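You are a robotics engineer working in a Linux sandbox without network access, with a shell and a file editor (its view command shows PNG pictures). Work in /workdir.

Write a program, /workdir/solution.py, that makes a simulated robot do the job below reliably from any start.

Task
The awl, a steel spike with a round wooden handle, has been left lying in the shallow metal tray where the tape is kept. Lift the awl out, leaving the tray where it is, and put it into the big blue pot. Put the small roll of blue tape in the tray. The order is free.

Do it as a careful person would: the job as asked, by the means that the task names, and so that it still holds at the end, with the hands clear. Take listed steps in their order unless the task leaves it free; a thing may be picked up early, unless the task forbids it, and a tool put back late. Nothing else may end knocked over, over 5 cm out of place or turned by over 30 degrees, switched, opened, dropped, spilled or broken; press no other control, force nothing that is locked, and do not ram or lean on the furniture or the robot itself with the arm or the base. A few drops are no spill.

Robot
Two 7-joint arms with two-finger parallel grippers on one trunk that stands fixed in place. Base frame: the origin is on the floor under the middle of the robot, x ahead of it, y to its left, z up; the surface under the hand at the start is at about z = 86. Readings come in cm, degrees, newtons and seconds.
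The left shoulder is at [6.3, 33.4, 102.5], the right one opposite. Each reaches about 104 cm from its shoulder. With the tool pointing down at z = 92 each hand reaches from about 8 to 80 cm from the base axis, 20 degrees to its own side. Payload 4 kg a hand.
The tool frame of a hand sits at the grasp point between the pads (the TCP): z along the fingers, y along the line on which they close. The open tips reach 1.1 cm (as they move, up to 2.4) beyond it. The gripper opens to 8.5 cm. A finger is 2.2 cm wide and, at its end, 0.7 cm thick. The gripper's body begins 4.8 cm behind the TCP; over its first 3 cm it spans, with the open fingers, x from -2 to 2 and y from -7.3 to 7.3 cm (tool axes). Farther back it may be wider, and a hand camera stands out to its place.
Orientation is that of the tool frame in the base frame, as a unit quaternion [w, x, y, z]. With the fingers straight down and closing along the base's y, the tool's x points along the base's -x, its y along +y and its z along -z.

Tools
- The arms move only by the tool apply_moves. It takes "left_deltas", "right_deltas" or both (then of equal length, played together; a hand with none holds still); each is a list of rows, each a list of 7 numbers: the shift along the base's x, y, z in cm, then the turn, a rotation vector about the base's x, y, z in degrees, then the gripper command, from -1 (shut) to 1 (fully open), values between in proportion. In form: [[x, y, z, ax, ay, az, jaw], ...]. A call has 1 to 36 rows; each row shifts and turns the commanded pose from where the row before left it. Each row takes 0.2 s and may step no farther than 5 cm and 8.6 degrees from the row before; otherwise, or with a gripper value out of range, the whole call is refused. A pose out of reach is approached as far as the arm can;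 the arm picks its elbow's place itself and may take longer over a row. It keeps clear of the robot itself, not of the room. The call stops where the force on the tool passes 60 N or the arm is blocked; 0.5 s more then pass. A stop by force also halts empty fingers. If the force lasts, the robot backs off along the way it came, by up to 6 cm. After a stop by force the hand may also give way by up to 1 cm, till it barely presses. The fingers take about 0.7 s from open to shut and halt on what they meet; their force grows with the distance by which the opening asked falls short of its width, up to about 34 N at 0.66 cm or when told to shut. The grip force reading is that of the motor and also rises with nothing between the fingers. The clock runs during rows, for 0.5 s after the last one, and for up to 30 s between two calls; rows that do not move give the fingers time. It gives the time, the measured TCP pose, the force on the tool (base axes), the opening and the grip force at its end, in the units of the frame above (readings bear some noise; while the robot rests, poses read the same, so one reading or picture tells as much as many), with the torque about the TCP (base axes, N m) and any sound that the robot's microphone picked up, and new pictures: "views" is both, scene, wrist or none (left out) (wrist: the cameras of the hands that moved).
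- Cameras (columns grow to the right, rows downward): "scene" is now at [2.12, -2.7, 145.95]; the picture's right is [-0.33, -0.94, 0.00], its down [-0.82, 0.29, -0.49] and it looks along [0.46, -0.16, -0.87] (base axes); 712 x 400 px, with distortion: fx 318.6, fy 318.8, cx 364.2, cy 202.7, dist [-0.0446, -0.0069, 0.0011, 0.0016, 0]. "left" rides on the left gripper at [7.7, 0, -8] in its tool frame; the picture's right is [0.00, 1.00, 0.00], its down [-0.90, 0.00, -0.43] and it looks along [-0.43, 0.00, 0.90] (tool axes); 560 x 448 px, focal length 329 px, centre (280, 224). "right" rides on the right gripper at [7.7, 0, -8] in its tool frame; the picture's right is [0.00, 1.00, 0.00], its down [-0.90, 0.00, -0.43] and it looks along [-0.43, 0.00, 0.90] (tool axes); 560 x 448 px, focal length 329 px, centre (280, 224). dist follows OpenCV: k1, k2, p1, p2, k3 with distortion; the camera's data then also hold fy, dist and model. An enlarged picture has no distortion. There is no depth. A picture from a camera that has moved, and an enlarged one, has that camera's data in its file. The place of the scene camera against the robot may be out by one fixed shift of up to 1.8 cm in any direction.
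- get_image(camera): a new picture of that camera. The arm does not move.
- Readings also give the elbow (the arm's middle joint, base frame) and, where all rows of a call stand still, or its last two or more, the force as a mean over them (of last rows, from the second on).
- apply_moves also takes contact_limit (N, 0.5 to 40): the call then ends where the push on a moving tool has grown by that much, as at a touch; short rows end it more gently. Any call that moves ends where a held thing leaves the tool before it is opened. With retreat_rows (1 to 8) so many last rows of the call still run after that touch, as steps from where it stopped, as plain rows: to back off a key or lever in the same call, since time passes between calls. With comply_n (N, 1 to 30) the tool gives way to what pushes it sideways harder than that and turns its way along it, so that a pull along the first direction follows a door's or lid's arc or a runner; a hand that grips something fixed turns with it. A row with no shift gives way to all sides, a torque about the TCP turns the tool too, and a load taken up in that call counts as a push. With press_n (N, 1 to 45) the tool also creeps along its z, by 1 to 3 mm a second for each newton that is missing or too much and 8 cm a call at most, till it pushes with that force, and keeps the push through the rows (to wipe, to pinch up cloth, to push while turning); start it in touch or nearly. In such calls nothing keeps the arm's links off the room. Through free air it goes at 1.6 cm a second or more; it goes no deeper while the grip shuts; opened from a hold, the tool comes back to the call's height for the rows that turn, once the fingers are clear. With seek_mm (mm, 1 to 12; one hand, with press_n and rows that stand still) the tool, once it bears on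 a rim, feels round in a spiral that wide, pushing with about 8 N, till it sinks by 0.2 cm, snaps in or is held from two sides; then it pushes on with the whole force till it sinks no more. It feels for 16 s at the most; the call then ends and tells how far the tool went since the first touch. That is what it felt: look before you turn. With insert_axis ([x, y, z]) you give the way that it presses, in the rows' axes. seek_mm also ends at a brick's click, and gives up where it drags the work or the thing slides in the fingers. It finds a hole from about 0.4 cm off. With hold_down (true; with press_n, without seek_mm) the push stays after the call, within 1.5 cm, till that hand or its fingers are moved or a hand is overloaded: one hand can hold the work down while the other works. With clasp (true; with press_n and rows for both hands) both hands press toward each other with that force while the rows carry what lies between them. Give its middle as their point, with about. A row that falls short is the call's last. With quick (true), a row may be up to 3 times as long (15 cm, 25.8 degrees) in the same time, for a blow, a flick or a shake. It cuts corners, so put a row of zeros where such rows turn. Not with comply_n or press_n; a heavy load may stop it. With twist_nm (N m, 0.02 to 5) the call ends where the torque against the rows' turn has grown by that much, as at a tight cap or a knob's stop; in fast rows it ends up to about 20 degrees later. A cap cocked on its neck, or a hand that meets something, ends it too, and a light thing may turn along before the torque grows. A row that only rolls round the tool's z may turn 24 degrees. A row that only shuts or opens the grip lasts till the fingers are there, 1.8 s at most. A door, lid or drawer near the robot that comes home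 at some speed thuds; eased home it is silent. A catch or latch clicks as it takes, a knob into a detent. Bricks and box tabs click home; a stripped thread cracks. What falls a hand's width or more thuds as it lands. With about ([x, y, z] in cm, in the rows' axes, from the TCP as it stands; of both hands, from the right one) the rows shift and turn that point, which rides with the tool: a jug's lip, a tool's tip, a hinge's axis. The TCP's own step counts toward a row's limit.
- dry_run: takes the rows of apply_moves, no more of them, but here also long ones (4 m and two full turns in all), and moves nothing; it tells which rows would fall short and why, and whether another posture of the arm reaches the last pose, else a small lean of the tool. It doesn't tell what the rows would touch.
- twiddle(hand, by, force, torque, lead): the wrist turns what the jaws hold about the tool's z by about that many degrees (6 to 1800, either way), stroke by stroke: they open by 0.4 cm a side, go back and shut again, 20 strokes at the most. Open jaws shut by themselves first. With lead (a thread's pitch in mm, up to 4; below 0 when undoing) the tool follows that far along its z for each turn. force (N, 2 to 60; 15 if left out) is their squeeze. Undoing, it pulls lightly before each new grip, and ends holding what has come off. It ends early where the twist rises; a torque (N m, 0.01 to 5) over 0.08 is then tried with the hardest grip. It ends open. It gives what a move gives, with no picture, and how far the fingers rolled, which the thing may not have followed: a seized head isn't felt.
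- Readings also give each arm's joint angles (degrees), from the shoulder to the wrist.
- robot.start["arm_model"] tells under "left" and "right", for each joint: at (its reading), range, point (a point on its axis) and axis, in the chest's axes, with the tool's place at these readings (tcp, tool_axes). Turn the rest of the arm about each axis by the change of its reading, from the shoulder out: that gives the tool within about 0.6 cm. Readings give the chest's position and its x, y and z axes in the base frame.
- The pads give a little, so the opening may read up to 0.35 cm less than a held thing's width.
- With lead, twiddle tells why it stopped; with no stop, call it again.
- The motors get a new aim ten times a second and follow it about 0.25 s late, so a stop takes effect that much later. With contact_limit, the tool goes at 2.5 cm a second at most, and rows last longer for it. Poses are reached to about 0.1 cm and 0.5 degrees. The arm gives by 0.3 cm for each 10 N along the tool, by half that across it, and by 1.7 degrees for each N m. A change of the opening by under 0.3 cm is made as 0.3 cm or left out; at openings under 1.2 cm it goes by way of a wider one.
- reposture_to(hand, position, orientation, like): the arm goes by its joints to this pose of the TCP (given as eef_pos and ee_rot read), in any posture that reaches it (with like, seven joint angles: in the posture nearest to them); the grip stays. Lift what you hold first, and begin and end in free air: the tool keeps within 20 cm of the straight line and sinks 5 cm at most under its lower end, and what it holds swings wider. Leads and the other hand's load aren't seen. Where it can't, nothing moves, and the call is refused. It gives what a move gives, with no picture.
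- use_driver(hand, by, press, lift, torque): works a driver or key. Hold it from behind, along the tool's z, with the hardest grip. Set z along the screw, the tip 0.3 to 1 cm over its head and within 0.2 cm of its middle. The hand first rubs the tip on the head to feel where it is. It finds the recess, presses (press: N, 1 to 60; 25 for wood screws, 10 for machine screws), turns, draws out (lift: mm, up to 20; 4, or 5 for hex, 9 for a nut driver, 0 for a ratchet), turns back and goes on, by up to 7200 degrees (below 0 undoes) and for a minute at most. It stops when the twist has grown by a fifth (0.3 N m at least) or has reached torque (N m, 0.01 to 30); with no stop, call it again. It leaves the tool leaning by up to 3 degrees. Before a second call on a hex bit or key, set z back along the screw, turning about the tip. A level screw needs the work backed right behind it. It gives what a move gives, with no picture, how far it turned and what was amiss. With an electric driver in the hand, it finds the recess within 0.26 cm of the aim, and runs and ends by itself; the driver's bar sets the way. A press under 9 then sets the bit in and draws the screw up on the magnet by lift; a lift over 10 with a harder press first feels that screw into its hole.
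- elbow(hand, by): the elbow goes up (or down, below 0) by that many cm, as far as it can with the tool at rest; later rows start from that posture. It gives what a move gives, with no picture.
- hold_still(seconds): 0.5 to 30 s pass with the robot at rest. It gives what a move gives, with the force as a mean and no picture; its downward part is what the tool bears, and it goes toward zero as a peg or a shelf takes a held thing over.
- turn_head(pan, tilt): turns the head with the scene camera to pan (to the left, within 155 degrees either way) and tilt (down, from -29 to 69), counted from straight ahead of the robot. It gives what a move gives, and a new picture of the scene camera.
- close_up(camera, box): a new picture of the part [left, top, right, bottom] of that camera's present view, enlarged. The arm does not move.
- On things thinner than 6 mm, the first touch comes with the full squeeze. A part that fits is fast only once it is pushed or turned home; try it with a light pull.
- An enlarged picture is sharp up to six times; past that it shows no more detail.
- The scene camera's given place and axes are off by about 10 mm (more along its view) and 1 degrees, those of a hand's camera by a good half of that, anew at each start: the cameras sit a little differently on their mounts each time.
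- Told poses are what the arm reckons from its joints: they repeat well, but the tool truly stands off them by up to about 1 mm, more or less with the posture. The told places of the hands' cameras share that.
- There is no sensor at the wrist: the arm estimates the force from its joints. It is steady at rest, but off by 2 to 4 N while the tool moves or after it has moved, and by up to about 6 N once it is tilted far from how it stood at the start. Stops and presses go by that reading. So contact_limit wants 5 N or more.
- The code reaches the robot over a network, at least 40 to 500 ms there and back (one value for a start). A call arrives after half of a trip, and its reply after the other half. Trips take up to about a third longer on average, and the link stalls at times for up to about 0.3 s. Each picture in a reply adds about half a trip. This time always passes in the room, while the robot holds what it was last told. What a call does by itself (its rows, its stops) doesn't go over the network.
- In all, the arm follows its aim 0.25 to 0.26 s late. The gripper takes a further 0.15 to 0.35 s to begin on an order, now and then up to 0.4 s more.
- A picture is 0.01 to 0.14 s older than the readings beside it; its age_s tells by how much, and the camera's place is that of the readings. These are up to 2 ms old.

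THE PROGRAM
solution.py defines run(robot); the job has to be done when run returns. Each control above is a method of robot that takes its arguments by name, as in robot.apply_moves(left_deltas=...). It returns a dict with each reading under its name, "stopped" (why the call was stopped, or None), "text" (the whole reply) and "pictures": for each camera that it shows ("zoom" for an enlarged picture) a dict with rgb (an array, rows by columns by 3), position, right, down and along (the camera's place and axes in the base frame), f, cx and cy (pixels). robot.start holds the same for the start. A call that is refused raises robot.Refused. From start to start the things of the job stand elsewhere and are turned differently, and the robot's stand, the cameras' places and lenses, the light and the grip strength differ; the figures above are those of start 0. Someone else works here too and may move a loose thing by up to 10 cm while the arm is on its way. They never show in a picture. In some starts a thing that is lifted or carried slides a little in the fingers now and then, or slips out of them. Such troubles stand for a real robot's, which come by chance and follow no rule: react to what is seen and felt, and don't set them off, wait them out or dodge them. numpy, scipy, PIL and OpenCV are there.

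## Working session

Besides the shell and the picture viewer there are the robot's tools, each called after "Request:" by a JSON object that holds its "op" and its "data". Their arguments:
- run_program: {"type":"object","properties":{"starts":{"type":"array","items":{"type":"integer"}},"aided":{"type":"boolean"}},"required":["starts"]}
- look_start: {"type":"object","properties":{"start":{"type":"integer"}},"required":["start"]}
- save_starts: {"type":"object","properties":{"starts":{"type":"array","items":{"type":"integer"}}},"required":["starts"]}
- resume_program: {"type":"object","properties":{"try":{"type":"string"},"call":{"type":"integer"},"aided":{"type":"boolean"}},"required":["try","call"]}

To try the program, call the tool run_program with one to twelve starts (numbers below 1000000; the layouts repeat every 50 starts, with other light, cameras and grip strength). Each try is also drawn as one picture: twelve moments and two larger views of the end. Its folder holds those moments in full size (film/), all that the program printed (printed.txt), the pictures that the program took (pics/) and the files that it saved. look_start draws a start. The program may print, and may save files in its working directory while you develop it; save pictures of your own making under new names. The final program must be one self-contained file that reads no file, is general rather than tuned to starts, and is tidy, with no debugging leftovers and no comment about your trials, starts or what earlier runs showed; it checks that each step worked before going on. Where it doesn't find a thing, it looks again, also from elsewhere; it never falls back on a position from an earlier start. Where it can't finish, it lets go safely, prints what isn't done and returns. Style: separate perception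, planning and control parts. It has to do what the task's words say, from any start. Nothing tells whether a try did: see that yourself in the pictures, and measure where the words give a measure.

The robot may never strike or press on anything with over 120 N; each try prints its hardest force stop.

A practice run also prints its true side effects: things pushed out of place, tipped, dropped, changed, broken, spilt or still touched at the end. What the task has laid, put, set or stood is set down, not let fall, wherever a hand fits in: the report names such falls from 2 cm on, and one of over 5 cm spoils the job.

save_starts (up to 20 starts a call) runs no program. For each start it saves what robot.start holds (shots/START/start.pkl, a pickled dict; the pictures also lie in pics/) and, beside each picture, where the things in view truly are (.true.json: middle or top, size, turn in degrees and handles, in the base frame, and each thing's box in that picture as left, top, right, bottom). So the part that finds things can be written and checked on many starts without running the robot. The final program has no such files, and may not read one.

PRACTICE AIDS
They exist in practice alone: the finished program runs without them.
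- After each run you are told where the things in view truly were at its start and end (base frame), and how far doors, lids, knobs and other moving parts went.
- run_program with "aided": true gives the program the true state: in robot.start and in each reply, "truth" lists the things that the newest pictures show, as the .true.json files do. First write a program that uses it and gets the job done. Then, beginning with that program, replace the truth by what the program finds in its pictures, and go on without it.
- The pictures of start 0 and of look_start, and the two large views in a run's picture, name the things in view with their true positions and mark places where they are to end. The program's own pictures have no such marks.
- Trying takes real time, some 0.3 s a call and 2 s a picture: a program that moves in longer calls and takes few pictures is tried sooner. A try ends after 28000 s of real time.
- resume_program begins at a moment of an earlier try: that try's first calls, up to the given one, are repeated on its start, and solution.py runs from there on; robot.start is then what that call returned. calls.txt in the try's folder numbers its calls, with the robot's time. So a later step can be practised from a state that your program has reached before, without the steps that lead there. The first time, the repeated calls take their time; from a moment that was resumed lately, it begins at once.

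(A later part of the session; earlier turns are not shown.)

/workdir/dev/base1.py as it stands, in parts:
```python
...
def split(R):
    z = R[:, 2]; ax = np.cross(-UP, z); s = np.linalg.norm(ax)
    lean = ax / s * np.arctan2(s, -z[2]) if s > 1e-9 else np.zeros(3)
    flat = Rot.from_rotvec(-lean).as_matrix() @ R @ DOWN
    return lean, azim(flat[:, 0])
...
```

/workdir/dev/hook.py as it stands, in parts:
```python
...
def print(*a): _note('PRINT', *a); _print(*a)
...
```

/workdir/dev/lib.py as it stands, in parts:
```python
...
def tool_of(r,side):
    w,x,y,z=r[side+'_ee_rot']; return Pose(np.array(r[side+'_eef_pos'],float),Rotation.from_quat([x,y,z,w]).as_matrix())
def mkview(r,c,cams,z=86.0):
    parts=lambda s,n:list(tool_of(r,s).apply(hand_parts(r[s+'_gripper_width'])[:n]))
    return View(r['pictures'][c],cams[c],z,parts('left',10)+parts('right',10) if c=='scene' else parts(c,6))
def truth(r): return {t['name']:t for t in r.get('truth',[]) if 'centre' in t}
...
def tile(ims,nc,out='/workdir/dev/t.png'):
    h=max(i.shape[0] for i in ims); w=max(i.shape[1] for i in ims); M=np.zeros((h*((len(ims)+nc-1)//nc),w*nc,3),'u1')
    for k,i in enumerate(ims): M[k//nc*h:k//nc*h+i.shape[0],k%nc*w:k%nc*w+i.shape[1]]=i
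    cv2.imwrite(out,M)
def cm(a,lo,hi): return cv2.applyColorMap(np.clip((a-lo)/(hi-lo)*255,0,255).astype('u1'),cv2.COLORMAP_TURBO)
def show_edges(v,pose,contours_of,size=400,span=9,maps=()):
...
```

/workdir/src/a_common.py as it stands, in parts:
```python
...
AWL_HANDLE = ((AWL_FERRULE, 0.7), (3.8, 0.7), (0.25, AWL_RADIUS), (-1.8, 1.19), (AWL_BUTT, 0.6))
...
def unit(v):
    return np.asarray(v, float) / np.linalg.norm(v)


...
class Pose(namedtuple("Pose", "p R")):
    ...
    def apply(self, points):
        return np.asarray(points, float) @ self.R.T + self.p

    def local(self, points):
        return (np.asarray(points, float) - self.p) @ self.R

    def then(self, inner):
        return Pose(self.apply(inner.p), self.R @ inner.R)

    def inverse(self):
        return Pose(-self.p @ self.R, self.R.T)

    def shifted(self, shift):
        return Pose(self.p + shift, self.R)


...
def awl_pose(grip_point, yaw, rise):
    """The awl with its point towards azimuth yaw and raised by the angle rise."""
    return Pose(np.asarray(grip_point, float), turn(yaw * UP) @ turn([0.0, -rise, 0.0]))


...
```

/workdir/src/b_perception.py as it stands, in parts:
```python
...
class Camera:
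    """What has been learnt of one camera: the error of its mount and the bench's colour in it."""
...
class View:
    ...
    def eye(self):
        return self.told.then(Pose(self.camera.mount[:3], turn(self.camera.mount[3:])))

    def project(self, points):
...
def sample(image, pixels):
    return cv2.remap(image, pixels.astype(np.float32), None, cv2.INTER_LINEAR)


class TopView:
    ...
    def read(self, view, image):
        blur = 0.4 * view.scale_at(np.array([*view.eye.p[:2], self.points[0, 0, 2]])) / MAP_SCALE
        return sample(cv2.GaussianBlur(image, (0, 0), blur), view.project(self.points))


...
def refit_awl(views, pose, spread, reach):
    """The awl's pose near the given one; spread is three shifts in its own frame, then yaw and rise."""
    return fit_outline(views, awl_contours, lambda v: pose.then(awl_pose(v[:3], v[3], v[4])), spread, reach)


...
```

```bash
cd /workdir && python3 dev/show.py 008_start8 40 73 | cut -c1-260
```

```text
41 apply_mov set_down>lower>feel_towards t65.2 r [ 24.8 -36.8  97.3] w2.56 F[ 0 -3  1] q[-14  15  46 126 -28  85 165] 
42 apply_mov set_down>release>set_opening t66.9 r [ 24.8 -36.8  97.4] w3.58 F[ 0 -2  2] q[-14  15  46 126 -28  85 165] 
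43 apply_mov set_down>move t68.2 r [ 24.8 -38.8  99.5] w3.58 F[ 1 -2  1] q[-16  14  47 121 -26  90 164] 
44 apply_mov look_down_at>bring_up>travel>rise>move t70.7 r [ 24.8 -38.8 103. ] w3.58 F[ 0 -1  0] q[  2 -15  15 122   4  73 100] 
46 apply_mov look_down_at>bring_up>travel>move t73.7 r [ 24.8 -38.5 109. ] w8.51 F[1 0 1] q[-10 -16   5 112   1  85  48] 
47 look right [awl [24.8, -38.6, 91.2] -97.0 50] [pot [24.8, -38.7, 91.0] -178.0 0] [tape [26.6, 31.5, 86.9] -114.0 0]
       find pot 1 ([24.78, -38.65, 86.01], 'x', [1.0, 0.0, 0.0], 's0.98 v1.00') 0.0s
49 apply_mov survey>park>travel>move t75.5 r [ 30.1 -44.  114. ] w8.51 F[ 1 -1 -1] q[-8 -7 14 96  2 92 72] 
50 look scene
       find pot 1 ([24.78, -38.72, 86.01], 'x', [1.0, 0.0, 0.0], 's0.97 v1.00') 0.0s
       find tray 1 ([33.99, 0.01, 86.01], 'x', [0.0, 1.0, 0.0], 's0.81 v1.00') 0.0s
       find tape 1 ([26.54, 31.52, 87.04], 'x', [0.02, 0.01, 1.0], 's1.00 v1.00') 0.0s
       find awl 1 None 1.3s
51 dry_run take>close_in>bring_up>travel>can_follow right hand would fall short: row 4 (row 4: joint 4 at its end (1 is at the shoulder); short by 1.5 cm and 0.0 degrees; no clear posture reaches the la
52 apply_mov take>close_in>bring_up>travel>move t78.5 r [ 30. -44. 114.] w8.51 F[ 1 -1  0] q[-8 -7 14 96  2 92 72] 
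       REFUSED reposture_to reposture_to was refused: it found no way there; nothing moved
       PRINT Trying again: reposture_to was refused: it found no way there; nothing moved.
53 look scene
       find pot 1 ([24.77, -38.72, 86.01], 'x', [1.0, 0.0, 0.0], 's0.97 v1.00') 0.0s
       find tray 1 ([33.99, 0.01, 86.01], 'x', [0.0, 1.0, 0.0], 's0.82 v1.00') 0.0s
       find tape 1 ([26.54, 31.51, 87.04], 'x', [0.01, 0.01, 1.0], 's1.00 v1.00') 0.0s
       find awl 1 None 1.3s
54 dry_run take>close_in>bring_up>travel>can_follow right hand would fall short: row 4 (row 4: joint 4 at its end (1 is at the shoulder); short by 1.4 cm and 0.0 degrees; no clear posture reaches the la
55 apply_mov take>close_in>bring_up>travel>move t81.7 r [ 30. -44. 114.] w8.51 F[ 1 -1  0] q[-8 -7 14 96  2 92 72] 
       REFUSED reposture_to reposture_to was refused: it found no way there; nothing moved
       PRINT Trying again: reposture_to was refused: it found no way there; nothing moved.
56 look scene
       find pot 1 ([24.78, -38.73, 86.01], 'x', [1.0, 0.0, 0.0], 's0.95 v1.00') 0.0s
       find tray 1 ([33.99, 0.01, 86.01], 'x', [0.0, 1.0, 0.0], 's0.82 v1.00') 0.0s
       find tape 1 ([26.54, 31.52, 87.04], 'x', [0.01, 0.01, 1.0], 's1.00 v1.00') 0.0s
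       find awl 1 None 1.3s
57 dry_run take>close_in>bring_up>travel>can_follow right hand would fall short: row 4 (row 4: joint 4 at its end (1 is at the shoulder); short by 1.4 cm and 0.0 degrees; no clear posture reaches the la
58 apply_mov take>close_in>bring_up>travel>move t84.9 r [ 30. -44. 114.] w8.51 F[ 1 -1  0] q[-8 -7 14 96  2 92 72] 
       REFUSED reposture_to reposture_to was refused: it found no way there; nothing moved
       PRINT Trying again: reposture_to was refused: it found no way there; nothing moved.
59 look scene
       find pot 1 ([24.78, -38.72, 86.01], 'x', [1.0, 0.0, 0.0], 's0.97 v1.00') 0.0s
       find tray 1 ([33.99, 0.01, 86.01], 'x', [0.0, 1.0, 0.0], 's0.81 v1.00') 0.0s
       find tape 1 ([26.54, 31.52, 87.04], 'x', [0.01, 0.01, 1.0], 's1.00 v1.00') 0.0s
       find awl 1 None 1.2s
60 dry_run take>close_in>bring_up>travel>can_follow right hand would fall short: row 4 (row 4: joint 4 at its end (1 is at the shoulder); short by 1.4 cm and 0.0 degrees; no clear posture reaches the la
61 apply_mov take>close_in>bring_up>travel>move t88.0 r [ 30. -44. 114.] w8.51 F[ 1 -1  0] q[-8 -7 14 96  2 92 72] 
       REFUSED reposture_to reposture_to was refused: it found no way there; nothing moved
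       PRINT Trying again: reposture_to was refused: it found no way there; nothing moved.
62 look scene
       find pot 1 ([24.78, -38.72, 86.01], 'x', [1.0, 0.0, 0.0], 's0.97 v1.00') 0.0s
       find tray 1 ([33.99, 0.01, 86.01], 'x', [0.0, 1.0, 0.0], 's0.82 v1.00') 0.0s
       find tape 1 ([26.54, 31.52, 87.04], 'x', [0.02, 0.01, 1.0], 's1.00 v1.00') 0.0s
       find awl 1 None 1.4s
63 dry_run take>close_in>bring_up>travel>can_follow right hand would fall short: row 4 (row 4: joint 4 at its end (1 is at the shoulder); short by 1.4 cm and 0.0 degrees; no clear posture reaches the la
64 apply_mov take>close_in>bring_up>travel>move t91.2 r [ 30. -44. 114.] w8.51 F[ 1 -1  0] q[-8 -7 14 96  2 92 72] 
       REFUSED reposture_to reposture_to was refused: it found no way there; nothing moved
       PRINT Trying again: reposture_to was refused: it found no way there; nothing moved.
65 look scene
       find pot 1 ([24.77, -38.72, 86.01], 'x', [1.0, 0.0, 0.0], 's0.97 v1.00') 0.0s
       find tray 1 ([33.99, 0.01, 86.01], 'x', [0.0, 1.0, 0.0], 's0.82 v1.00') 0.0s
       find tape 1 ([26.54, 31.51, 87.05], 'x', [0.02, 0.01, 1.0], 's1.00 v1.00') 0.0s
       find awl 1 None 1.4s
66 dry_run take>close_in>bring_up>travel>can_follow right hand would fall short: row 4 (row 4: joint 4 at its end (1 is at the shoulder); short by 1.4 cm and 0.0 degrees; no clear posture reaches the la
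67 apply_mov take>close_in>bring_up>travel>move t94.5 r [ 30. -44. 114.] w8.51 F[ 1 -1  0] q[-8 -7 14 96  2 92 72] 
       REFUSED reposture_to reposture_to was refused: it found no way there; nothing moved
       PRINT Trying again: reposture_to was refused: it found no way there; nothing moved.
       PRINT Not done: the tape is not in the tray (reposture_to was refused: it found no way there; nothing moved).
```

```bash
cd /workdir && python3 dev/show.py 008_start4 10 110 | cut -c1-230
```

```text
11 apply_mov move t20.1 r [ 38.  -28.  110.1] w8.51 F[ 1 -1  0] q[16  9  3 87  5 94 26] 
12 look right [awl [44.6, 2.0, 88.1] -91.0 11] [pot [46.1, -30.4, 91.0] 177.0 0] [tape [32.3, 20.0, 86.9] -3.0 0] [tray [44.0, 5.0, 87.1] -90.0 0]
14 apply_mov park>travel>move t23.3 r [ 30.1 -43.9 114. ] w8.51 F[ 1 -1  0] q[-1 -8 20 96  2 91 71] 
15 look 
       cal 85.87 [1162, 987, 1149]
16 look scene
       find pot 1 ([46.09, -30.33, 85.87], 'x', [1.0, 0.0, 0.0], 's0.93 v1.00') 0.0s
       find tray 1 ([44.03, 5.0, 85.87], 'x', [-0.0, 1.0, 0.0], 's0.81 v1.00') 0.9s
       find tape 1 ([32.31, 19.85, 86.94], 'x', [0.03, 0.01, 1.0], 's1.00 v1.00') 0.0s
       find pot 1 ([46.09, -30.33, 85.87], 'x', [1.0, 0.0, 0.0], 's0.94 v1.00') 0.0s
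18 apply_mov search_awl>look_down_at>bring_up>travel>move t32.5 r [ 44.    5.1 108.9] w8.51 F[ 0 -1  1] q[ 40  33 -11  54   6  93  46] 
19 look right
       find pot 1 None 0.0s
       find awl 1 ([44.6, 6.15, 87.55], 'x', [-0.02, -1.0, 0.04], 's0.99 v1.00') 1.1s
21 apply_mov take>close_in>bring_up>travel>move t36.8 r [ 44.4   6.3 102.9] w8.51 F[0 1 0] q[ 41  35 -10  61   6  84  40] 
22 look scene
23 look right
       find awl 2 ([44.59, 6.21, 87.76], 'x', [-0.02, -1.0, 0.08], 's0.88 v1.00') 0.0s
       find tray 2 ([43.93, 5.06, 85.87], 'x', [0.0, 1.0, 0.0], 's0.88 v1.00') 0.0s
25 apply_mov take>close_in>move t40.0 r [44.3  6.6 92.5] w3.72 F[ 0 -2  1] q[49 49 -5 55 14 90 33] 
26 look scene
27 look right
       find awl 2 ([44.6, 6.2, 87.54], 'x', [-0.02, -1.0, 0.09], 's0.85 v1.00') 0.0s
28 apply_mov take>move t41.9 r [44.4  6.5 92. ] w3.72 F[ 0 -2  2] q[49 50 -5 56 14 89 34] 
29 apply_mov take>feel_towards t44.3 r [44.5  6.7 89. ] w3.72 F[ 0 -2  1] q[49 51 -5 58 14 85 33] 
30 apply_mov take>set_opening t46.3 r [44.5  6.6 89. ] w2.55 F[ 0 -2  2] q[49 51 -5 58 14 85 33] 
31 apply_mov take>move t47.9 r [44.4  6.6 93.8] w2.55 F[ 1 -2  1] q[49 49 -6 54 14 92 34] 
33 apply_mov set_down>move t53.9 r [ 46.2 -28.2 107. ] w2.55 F[2 2 2] q[-26  19  -9  92 -34  84 116] 
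34 look scene [awl [46.1, -29.9, 102.7] -90.0 51]
35 look right
       in hand awl ([46.11, -29.86, 102.02], 'shift', [0.58, -0.06, -0.84], 'turn', [-0.0, -5.0, 1.0], 's0.66 v0.67')
       find pot 2 ([46.15, -30.36, 85.87], 'x', [1.0, 0.0, 0.0], 's0.91 v0.88') 0.0s
36 apply_mov set_down>move t56.1 r [ 46.1 -28.3 106.9] w2.55 F[3 2 2] q[-26  19  -9  92 -34  84 116] 
38 apply_mov set_down>move t58.2 r [ 46.2 -28.7 107.7] w2.55 F[2 2 1] q[-30  21  -9  92 -37  87 119] 
39 look scene [awl [46.1, -30.1, 103.4] -90.0 56]
40 look right
       in hand awl ([46.1, -30.01, 102.12], 'shift', [0.48, -0.04, -0.56], 'turn', [-0.0, -5.0, 0.0], 's0.61 v0.67')
       find pot 2 ([46.12, -30.34, 85.87], 'x', [1.0, 0.0, 0.0], 's0.91 v0.88') 0.0s
41 apply_mov set_down>lower>move t60.5 r [ 46.3 -29.1 107.8] w2.55 F[2 2 1] q[-32  23  -9  92 -40  89 122] 
42 apply_mov set_down>lower>feel_towards t64.7 r [ 46.2 -29.1 101.3] w2.55 F[2 2 1] q[-32  27  -9  98 -40  80 128] 
43 look scene [awl [46.2, -30.1, 96.8] -91.0 61]
44 look right
       in hand awl None
       find pot 2 ([46.13, -30.36, 85.87], 'x', [1.0, 0.0, 0.0], 's0.92 v0.69') 0.0s
45 apply_mov set_down>lower>move t66.9 r [ 46.3 -29.1 101.3] w2.55 F[2 2 1] q[-32  28  -9  98 -40  81 129] 
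46 apply_mov set_down>lower>feel_towards t69.5 r [ 46.3 -29.1  97.8] w2.55 F[1 2 1] q[-31  30  -8 101 -41  76 133] 
47 apply_mov set_down>release>set_opening t71.3 r [ 46.3 -29.1  97.9] w3.61 F[1 2 1] q[-31  30  -8 101 -41  77 133] 
48 apply_mov set_down>move t72.6 r [ 46.2 -31.4  99.8] w3.61 F[2 1 1] q[-33  29  -7  98 -39  81 132] 
49 apply_mov look_down_at>bring_up>travel>rise>move t75.4 r [ 46.2 -31.3 102.9] w3.61 F[0 0 0] q[-2 14 -6 93  2 72 85] 
51 apply_mov look_down_at>bring_up>travel>move t77.6 r [ 46.1 -30.4 108.9] w8.51 F[0 0 0] q[ 2 12 -1 85  0 83 50] 
52 look right [awl [46.0, -30.7, 91.2] -95.0 46] [pot [46.0, -30.9, 91.0] 177.0 0]
       find pot 1 ([46.09, -30.81, 85.87], 'x', [1.0, 0.0, 0.0], 's0.94 v1.00') 0.0s
54 apply_mov survey>park>travel>move t80.4 r [ 29.9 -44.  113.8] w8.51 F[0 0 2] q[-12  -7  11  96   1  91  73] 
55 look scene
       find pot 1 ([46.0, -30.79, 85.87], 'x', [1.0, 0.0, 0.0], 's0.92 v1.00') 0.0s
       find tray 1 ([44.0, 4.98, 85.87], 'x', [-0.0, 1.0, 0.0], 's0.83 v1.00') 0.0s
       find tape 1 ([32.32, 19.85, 86.93], 'x', [0.03, 0.01, 1.0], 's1.00 v1.00') 0.0s
       find awl 1 ([25.14, -51.53, 87.42], 'x', [0.0, 1.0, 0.06], 's0.63 v1.00') 1.3s
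57 apply_mov take>close_in>bring_up>travel>move t85.7 l [ 32.3  19.9 102.8] w8.51 F[0 1 2] q[ 15   0 -11 110   0  70 -11] 
58 look scene
59 look left
       find tape 2 ([32.33, 19.88, 86.84], 'x', [0.02, 0.0, 1.0], 's1.00 v1.00') 0.1s
       find tray 2 ([43.98, 4.98, 85.87], 'x', [0.0, 1.0, 0.0], 's0.83 v1.00') 0.0s
61 apply_mov take>close_in>move t89.1 l [32.3 19.9 91.4] w8.51 F[0 2 1] q[ 16  10 -11 124   3  46 -30] 
62 look scene
63 look left
       find tape 2 ([32.25, 19.92, 86.69], 'x', [-0.0, 0.01, 1.0], 's0.95 v1.00') 0.1s
64 apply_mov take>move t91.0 l [32.2 19.9 90.9] w8.51 F[0 0 0] q[ 16  10 -11 125   3  45 -30] 
65 apply_mov take>feel_towards t93.5 l [32.2 19.9 87.9] w8.51 F[ 0 -1  2] q[ 17  14 -11 128   4  39 -31] 
66 apply_mov take>set_opening t95.5 l [32.2 19.9 87.9] w6.20 F[-1  0  1] q[ 17  14 -11 128   4  39 -30] 
67 apply_mov take>move t97.8 l [32.2 19.8 92.7] w6.20 F[0 0 1] q[ 16   8 -12 123   2  49 -29] 
69 apply_mov set_down>move t101.1 l [44.1  5.1 92.7] w6.20 F[-2  1  0] q[ 29  29 -11  92   7  60 -42] 
70 look scene [tape [44.2, 5.1, 91.7] -3.0 0]
71 look left [tape [44.1, 5.1, 91.7] -3.0 0]
       in hand tape ([43.99, 5.06, 91.39], 'shift', [0.08, 0.02, -0.22], 'turn', [0.0, -0.0, 0.0], 's0.80 v0.82')
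       find tray 2 ([43.89, 5.0, 85.87], 'x', [0.02, 1.0, 0.0], 's0.72 v0.50') 0.0s
72 apply_mov set_down>lower>move t103.0 l [44.   4.9 92.7] w6.20 F[-1  1  1] q[ 29  29 -12  92   7  60 -42] 
73 apply_mov set_down>lower>feel_towards t106.7 l [43.9  5.1 88.5] w6.20 F[0 0 0] q[ 30  32 -11  95   8  54 -43] 
74 apply_mov set_down>release>set_opening t108.7 l [43.9  5.1 88.5] w7.28 F[0 0 1] q[ 30  32 -10  95   8  54 -43] 
75 apply_mov set_down>move t109.9 l [44.   5.1 91.5] w7.28 F[ 1  1 -1] q[ 29  30 -11  92   7  58 -43] 
76 apply_mov survey>park>travel>rise>move t112.2 l [ 44.    5.1 102.9] w7.28 F[0 0 0] q[ 29  24 -11  80   5  77 -40] 
78 apply_mov survey>park>travel>move t115.7 l [ 29.9  44.  113.8] w8.51 F[1 0 1] q[-8 -7 14 96  2 91 72] 
79 look scene [tape [44.0, 5.2, 87.3] -3.0 0]
       find pot 1 ([45.99, -30.77, 85.87], 'x', [1.0, 0.0, 0.0], 's0.92 v1.00') 0.0s
       find tray 1 ([43.97, 4.99, 85.87], 'x', [0.0, 1.0, 0.0], 's0.90 v1.00') 0.0s
       find tape 1 None 0.2s
80 look 
       find tape 1 None 0.2s
81 look 
82 look 
       find tape 1 None 0.2s
83 look 
85 apply_mov survey>search>look_down_at>bring_up>travel>move t126.5 r [ 32.9 -11.9 108.9] w8.51 F[ 0 -1  0] q[ 17   5 -24  94   2  82  48] 
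86 look right
       find tape 1 None 0.1s
88 apply_mov survey>search>look_down_at>bring_up>travel>move t129.5 r [ 53.1 -12.1 108.8] w8.51 F[1 0 1] q[ 15  29 -16  61   8  90  45] 
89 look right
       find tape 1 None 0.1s
91 apply_mov survey>search>look_down_at>bring_up>travel>move t133.4 r [ 33.  -35.9 109. ] w8.51 F[ 1 -1  1] q[ -9  -5  -3 103   0  82  50] 
92 look right
       find tape 1 None 0.1s
94 apply_mov survey>search>look_down_at>bring_up>travel>move t137.1 r [ 53.  -36.1 108.9] w8.51 F[0 0 1] q[-6 22 -3 71  1 87 49] 
95 look right
       find tape 1 None 0.0s
97 apply_mov survey>search>look_down_at>bring_up>park>travel>move t140.7 r [ 30.1 -44.  113.8] w8.51 F[2 0 2] q[-20  -7   4  96   0  91  74] 
99 apply_mov survey>search>look_down_at>bring_up>travel>move t144.3 l [ 33.   12.1 108.9] w8.51 F[0 2 1] q[ 19   5 -20  94   1  81  49] 
100 look left
       find tape 1 ([43.99, 5.14, 87.08], 'x', [-0.03, 0.02, 1.0], 's0.87 v1.00') 0.0s
102 apply_mov park>travel>move t147.7 l [ 30.   44.  113.8] w8.51 F[-1  0  1] q[-8 -8 14 96  2 91 72] 
       PRINT Done: the awl is in the pot and the tape lies in the tray.
```

```bash
cd /workdir && cat >> dev/lib.py <<'EOF'
def load(run):
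    D=pickle.load(open(f'/workdir/runs/{run}/log.pkl','rb'))
    cams={}
    for c,(m,col) in D['cams'].items():
        cams[c]=Camera(1.0); cams[c].mount=m; cams[c].bench_colour=col
    D['cams']=cams
    def view(i):
        e=D['log'][i-1]; r=dict(e['readings']); r['pictures']=e['reply']['pictures']; c=list(r['pictures'])[0]
        return mkview(r,c,cams,D['z'])
    D['view']=view; D['truth']=lambda i: truth(D['log'][i-1]['reply']); D['tool']=lambda i,s: tool_of(D['log'][i-1]['readings'],s)
    return D
def raw(D,i):
    return np.ascontiguousarray(list(D['log'][i-1]['reply']['pictures'].values())[0]['rgb'][...,::-1])
EOF
cat > dev/a1.py <<'EOF'
exec(open('/workdir/dev/lib.py').read())
D=load('008_start4')
print(D['truth'](35)['awl'])
tile([raw(D,27),raw(D,35),raw(D,44),cv2.resize(raw(D,79)[130:290,220:420],None,fx=2.8,fy=2.8)],2)
EOF
python3 dev/a1.py
```

```text
{'name': 'awl', 'centre': [46.1, -29.9, 102.7], 'size': [13.6, 2.6, 2.6], 'yaw': -90.0, 'tilt': 51, 'foot_top_z': [96.5, 108.8]}
```

View /workdir/dev/t.png

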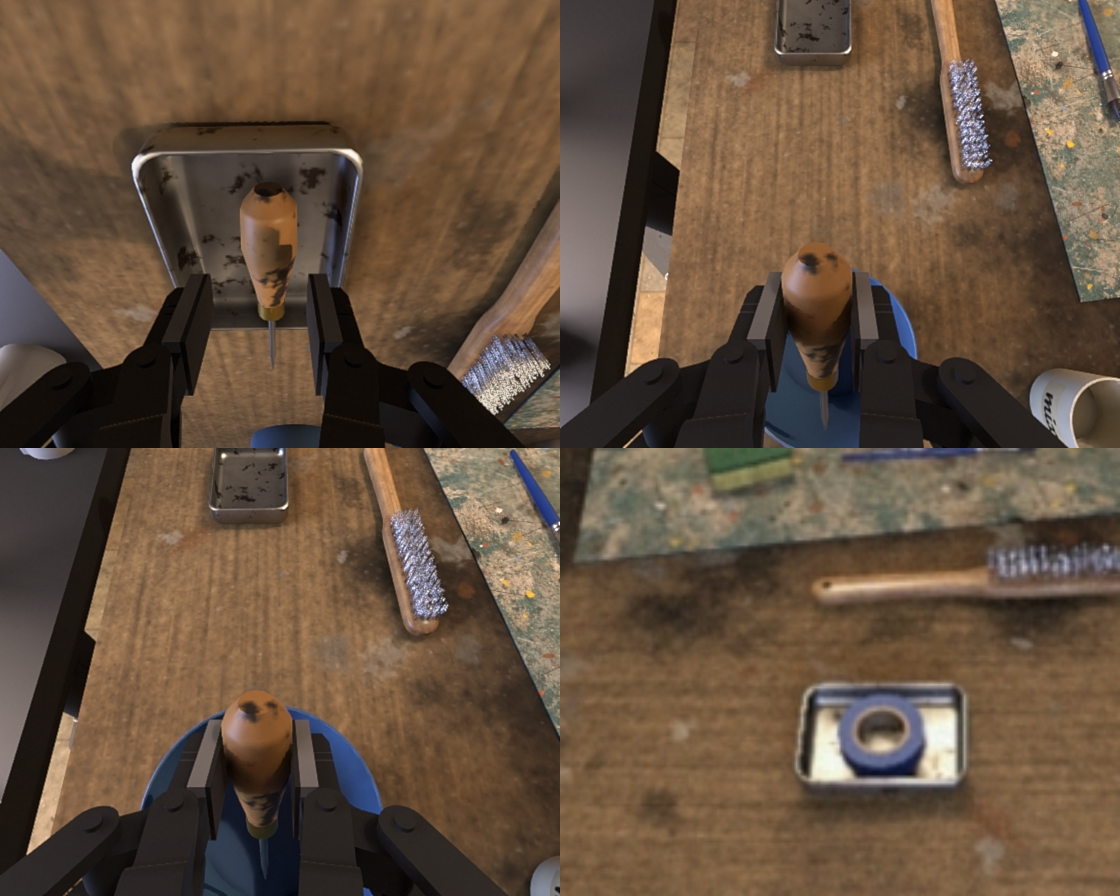

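```bash
cd /workdir && cat > dev/a2.py <<'EOF'
exec(open('/workdir/dev/lib.py').read())
np.set_printoptions(suppress=True,precision=2,linewidth=200)
def awl_truth(t,down=True):
    # centre, yaw, tilt -> pose of grip frame
    p=awl_pose([0,0,0],t['yaw'],-t['tilt'] if down else t['tilt']); return p.shifted(np.array(t['centre'])-p.apply([4.0,0,0]))
def inhand(run):
    D=load(run); out=[]
    for i,e in enumerate(D['log'],1):
        if e['control']=='get_image' and e['args']['camera']!='scene' and 'lower' in e['stack'] and e['stack'][0]=='awl_into_pot' and 'awl' in D['truth'](i):
            out.append((i,e['args']['camera']))
    return D,out
if __name__=='__main__':
    ims=[]
    for run in sorted(glob.glob('/workdir/runs/008_*')):
        run=run.split('/')[-1]; D,L=inhand(run)
        for i,s in L:
            t=D['truth'](i)['awl']; P=awl_truth(t); h=D['tool'](i,s).inverse().then(P)
            n=[x for k,x in D['notes'] if k==i and x.startswith('in hand')]
            print(run,i,h.p,round(np.degrees(np.arctan2(h.R[2,0],h.R[0,0]))),t['tilt'],t['centre'],n[0][12:] if n else '')
        i,s=L[0]; v=D['view'](i); P=awl_truth(D['truth'](i)['awl']); ims+=show_edges(v,P,awl_contours,size=330,span=4.5,maps=[cm(v.woodiness,-.6,.6)])
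    tile(ims,4)
EOF
python3 dev/a2.py
```

```text
008_start0 35 [-0.15  0.02  1.59] 166 53 [39.9, -41.3, 102.6] ([39.82, -41.2, 102.34], 'shift', [0.36, -0.1, -0.63], 'turn', [-0.0, -2.0, 1.0], 's0.75 v0.69')
008_start0 39 [-0.14  0.01  1.6 ] 166 55 [39.9, -41.3, 96.1] ([39.83, -41.24, 95.65], 'shift', [0.18, 0.06, -0.16], 'turn', [-0.0, -1.0, -0.0], 's0.78 v0.69')
008_start1 35 [-0.55  0.05  1.47] 161 58 [38.7, -35.1, 102.0] ([38.68, -35.26, 101.56], 'shift', [1.05, 0.04, -0.42], 'turn', [0.0, 2.0, -2.0], 's0.82 v0.67')
008_start1 40 [-0.58  0.08  1.63] 161 62 [39.1, -34.4, 103.6] ([39.03, -34.54, 103.15], 'shift', [0.09, 0.01, -0.12], 'turn', [-0.0, -0.0, -0.0], 's0.76 v0.66')
008_start1 44 [-0.55  0.14  1.56] 161 62 [39.1, -34.5, 96.8] ([39.0, -34.6, 96.31], 'shift', [-0.03, 0.02, 0.02], 'turn', [0.0, 0.0, -0.0], 's0.84 v0.66')
008_start2 35 [-0.17  0.02  1.38] 166 53 [42.2, -22.5, 102.7] ([42.18, -22.47, 102.18], 'shift', [0.59, -0.03, -0.65], 'turn', [-0.0, -2.0, 1.0], 's0.75 v0.67')
008_start2 39 [-0.2   0.01  1.47] 167 55 [42.2, -22.5, 96.3] ([42.18, -22.46, 95.82], 'shift', [0.03, 0.02, 0.0], 'turn', [-0.0, 0.0, 0.0], 's0.84 v0.67')
008_start3 35 [-0.2   0.07  1.63] 167 52 [46.7, -32.6, 102.6] ([46.64, -32.59, 102.35], 'shift', [0.38, -0.01, -0.66], 'turn', [0.0, -4.0, 1.0], 's0.88 v0.66')
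008_start3 39 [-0.22  0.03  1.57] 167 56 [46.6, -32.6, 96.1] ([46.54, -32.6, 95.75], 'shift', [0.11, -0.03, 0.01], 'turn', [0.0, 0.0, -0.0], 's0.70 v0.65')
008_start4 35 [-0.09 -0.06  1.42] 168 51 [46.1, -29.9, 102.7] ([46.11, -29.86, 102.02], 'shift', [0.58, -0.06, -0.84], 'turn', [-0.0, -5.0, 1.0], 's0.66 v0.67')
008_start4 40 [-0.08 -0.07  1.3 ] 168 56 [46.1, -30.1, 103.4] ([46.1, -30.01, 102.12], 'shift', [0.48, -0.04, -0.56], 'turn', [-0.0, -5.0, 0.0], 's0.61 v0.67')
008_start4 44 [-0.11 -0.02  1.39] 167 61 [46.2, -30.1, 96.8] None
008_start6 35 [-0.13 -0.02  1.53] 167 52 [43.4, -16.3, 102.6] ([43.28, -16.16, 102.26], 'shift', [0.36, -0.11, -0.54], 'turn', [0.0, -3.0, 0.0], 's0.79 v0.69')
008_start6 39 [-0.26 -0.06  1.52] 167 55 [43.3, -16.4, 95.9] ([43.28, -16.24, 95.52], 'shift', [0.17, 0.05, -0.07], 'turn', [-0.0, -1.0, -0.0], 's0.81 v0.67')
008_start7 38 [-0.38 -0.06  1.59] 166 53 [37.5, -26.9, 102.5] ([37.49, -26.83, 102.24], 'shift', [0.56, -0.08, -0.65], 'turn', [0.0, -3.0, 2.0], 's0.79 v0.69')
008_start7 42 [-0.31 -0.07  1.48] 167 55 [37.6, -27.0, 96.1] ([37.58, -26.96, 95.62], 'shift', [0.11, -0.03, -0.03], 'turn', [-0.0, -0.0, -0.0], 's0.75 v0.69')
008_start8 35 [-0.15 -0.02  1.53] 166 53 [24.8, -38.3, 102.7] ([24.81, -38.34, 102.14], 'shift', [0.62, -0.02, -0.56], 'turn', [-0.0, -3.0, 1.0], 's0.72 v0.69')
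008_start8 39 [-0.21 -0.02  1.51] 165 57 [24.8, -38.2, 96.3] ([24.8, -38.12, 95.87], 'shift', [-0.1, -0.01, 0.06], 'turn', [-0.0, 1.0, 0.0], 's0.77 v0.70')
```

View /workdir/dev/t.png

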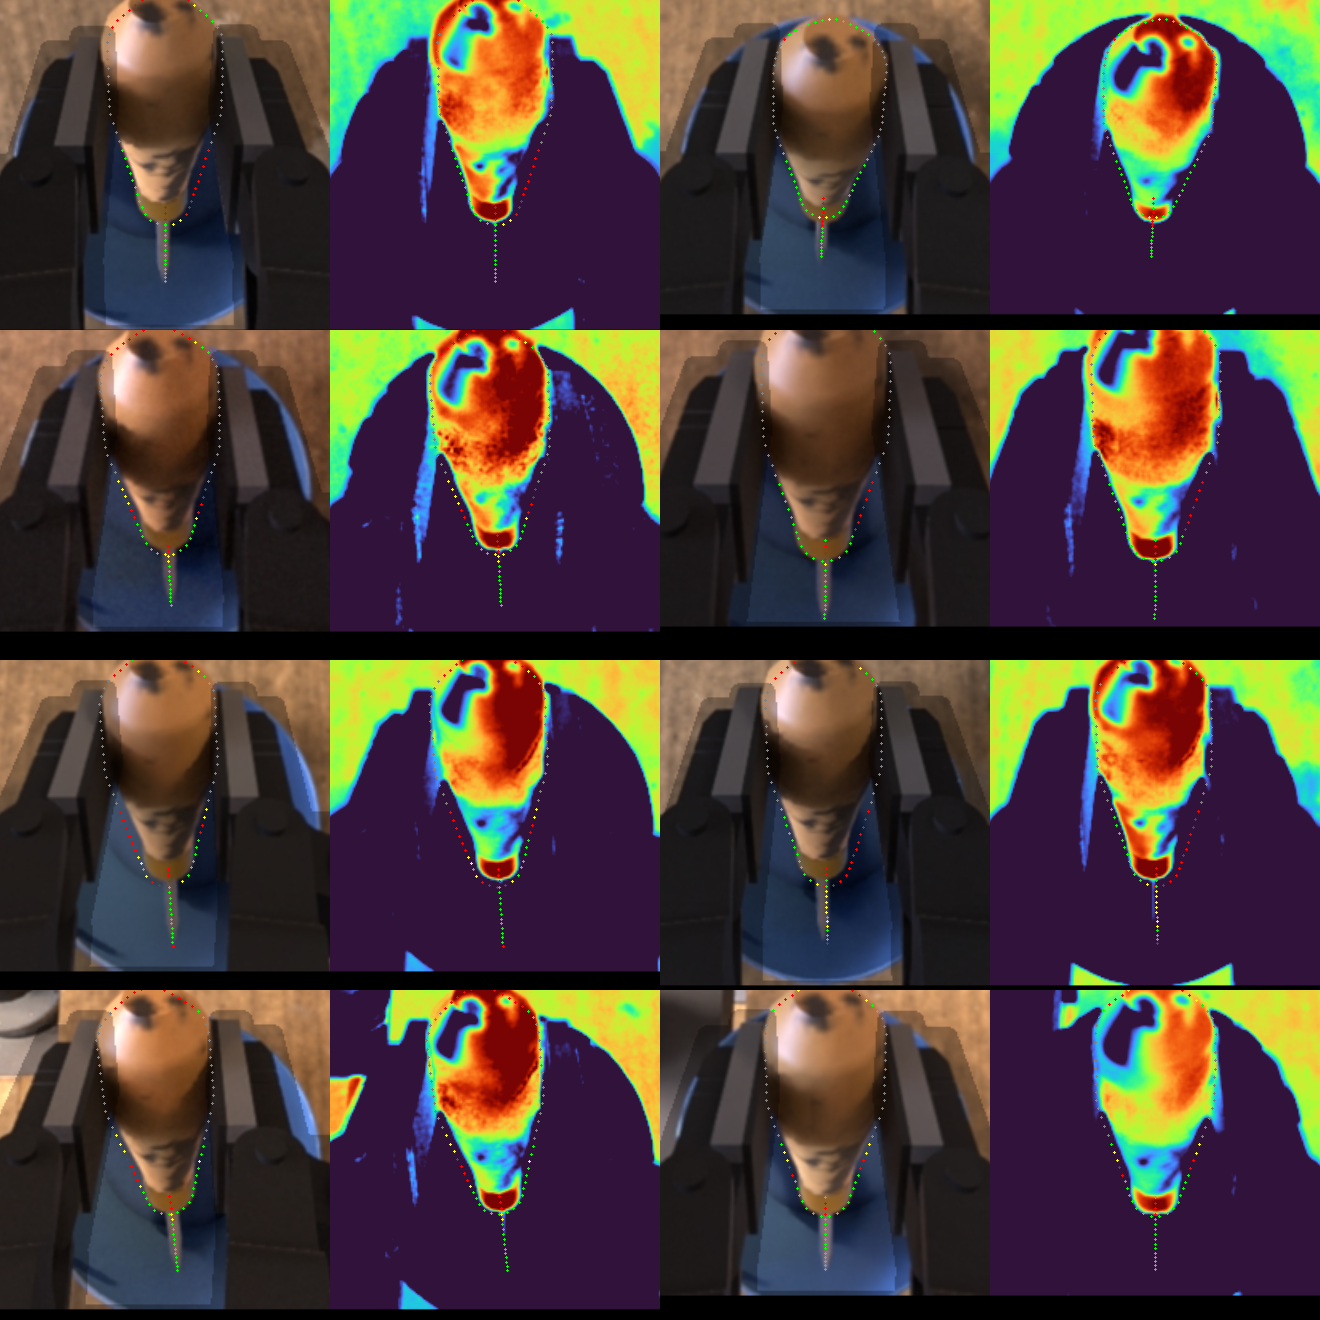

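```bash
cd /workdir && cat > dev/a3.py <<'EOF'
exec(open('/workdir/dev/a2.py').read().split("if __name__")[0])
ims=[]
for run,i in (('008_start0',23),('008_start1',23),('008_start3',23),('008_start3',27),('008_start7',23),('008_start7',27),('008_start6',19),('008_start2',23)):
    D=load(run); v=D['view'](i); t=D['truth'](i)['awl']
    P=awl_pose([0,0,0],t['yaw'],7.2); P=P.shifted(np.array(t['centre'])-P.apply([4.0,0,0]))
    f=refit_awl([v],P,(1,1,0.001,6,0.01),0.4); print(run,i,D['log'][i-1]['args'],P.local(f.pose.p),f.support)
    P=f.pose.shifted(-P.local(f.pose.p)[0]*P.R[:,0])
    e=P.local(v.eye.p); side=unit([0,-e[2],e[1]]); print('  eye',e)
    xs=np.arange(-3.5,11.5,1/45); ys=np.arange(-2,2,1/45)
    G=xs[None,:,None]*np.array([1,0,0])+ys[:,None,None]*side
    im=sample(raw(D,i),v.project(P.apply(G))); im=np.clip(im*1.3,0,255).astype('u1')
    for x in range(-3,12): cv2.line(im,(int((x+3.5)*45),0),(int((x+3.5)*45),14),(0,255,0),1); cv2.putText(im,str(x),(int((x+3.5)*45)+2,14),0,0.4,(0,255,0))
    for x,r in AWL_HANDLE:
        for s in (1,-1): cv2.circle(im,(int((x+3.5)*45),int((s*r+2)*45)),2,(0,0,255),-1)
    ims.append(im)
tile(ims,2)
EOF
python3 dev/a3.py
```

```text
008_start0 23 {'camera': 'right'} [-0.1  -0.17  0.  ] 0.9651162790697675
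  eye [-5.1  -0.25 24.41]
008_start1 23 {'camera': 'right'} [-0.01  0.02  0.  ] 0.9534883720930233
  eye [-5.47  0.03 24.4 ]
008_start3 23 {'camera': 'right'} [-0.08 -0.12  0.  ] 0.9767441860465116
  eye [-4.89 -0.27 23.12]
008_start3 27 {'camera': 'right'} [ 0.03 -0.09  0.  ] 0.9186046511627907
  eye [-8.23 -0.27 10.64]Traceback (most recent call last):
  File "/workdir/dev/a3.py", line 4, in <module>
    D=load(run); v=D['view'](i); t=D['truth'](i)['awl']
                   ~~~~~~~~~^^^
  File "<string>", line 42, in view
IndexError: list index out of range
```

View /workdir/dev/t.png

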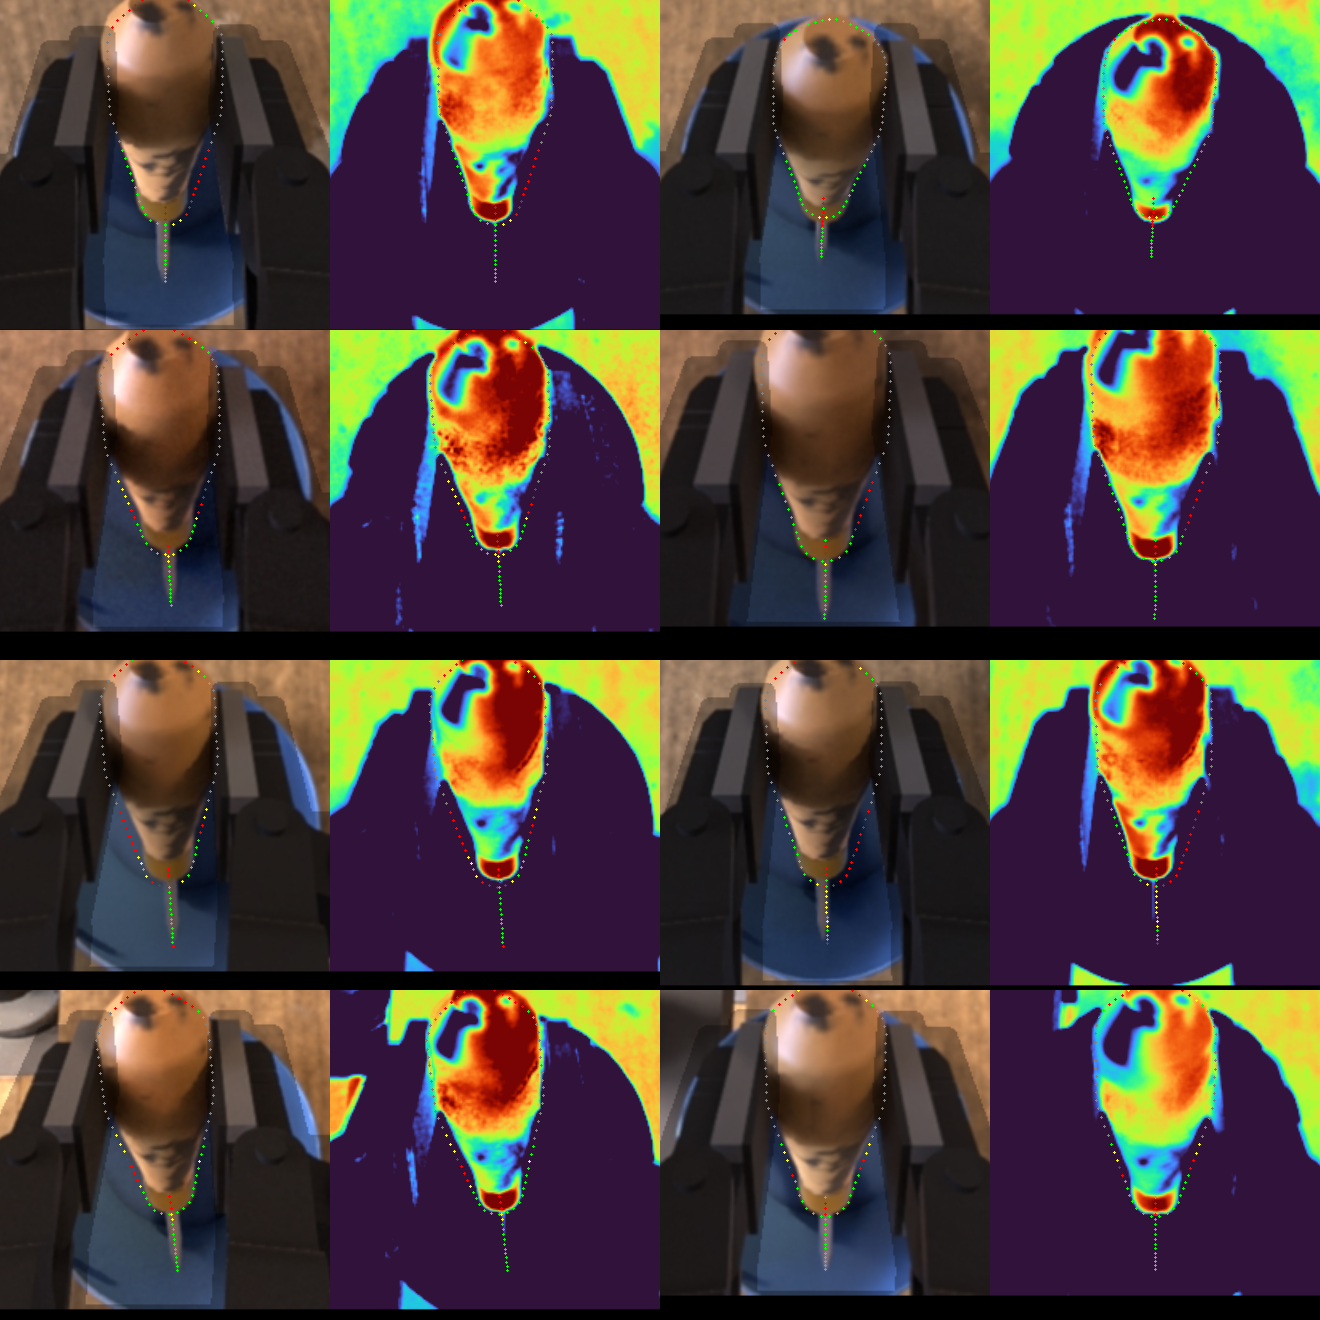

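```bash
cd /workdir && sed -i "s/('008_start7',23),('008_start7',27),/('008_start8',23),('008_start8',27),/" dev/a3.py && python3 dev/a3.py
```

```text
008_start0 23 {'camera': 'right'} [-0.1  -0.17  0.  ] 0.9651162790697675
  eye [-5.1  -0.25 24.41]
008_start1 23 {'camera': 'right'} [-0.01  0.02  0.  ] 0.9534883720930233
  eye [-5.47  0.03 24.4 ]
008_start3 23 {'camera': 'right'} [-0.08 -0.12  0.  ] 0.9767441860465116
  eye [-4.89 -0.27 23.12]
008_start3 27 {'camera': 'right'} [ 0.03 -0.09  0.  ] 0.9186046511627907
  eye [-8.23 -0.27 10.64]
008_start8 23 {'camera': 'right'} [-0.1  -0.08 -0.  ] 0.9186046511627907
  eye [-5.38 -0.5  23.71]
008_start8 27 {'camera': 'right'} [-0.09 -0.09 -0.  ] 0.9069767441860465
  eye [-9.19 -0.34 10.75]
008_start6 19 {'camera': 'right'} [-0.12 -0.14 -0.  ] 0.9534883720930233
  eye [-3.89 -0.83 30.09]
008_start2 23 {'camera': 'right'} [-0.12 -0.21  0.  ] 0.9651162790697675
  eye [-5.74 -0.02 24.07]
```

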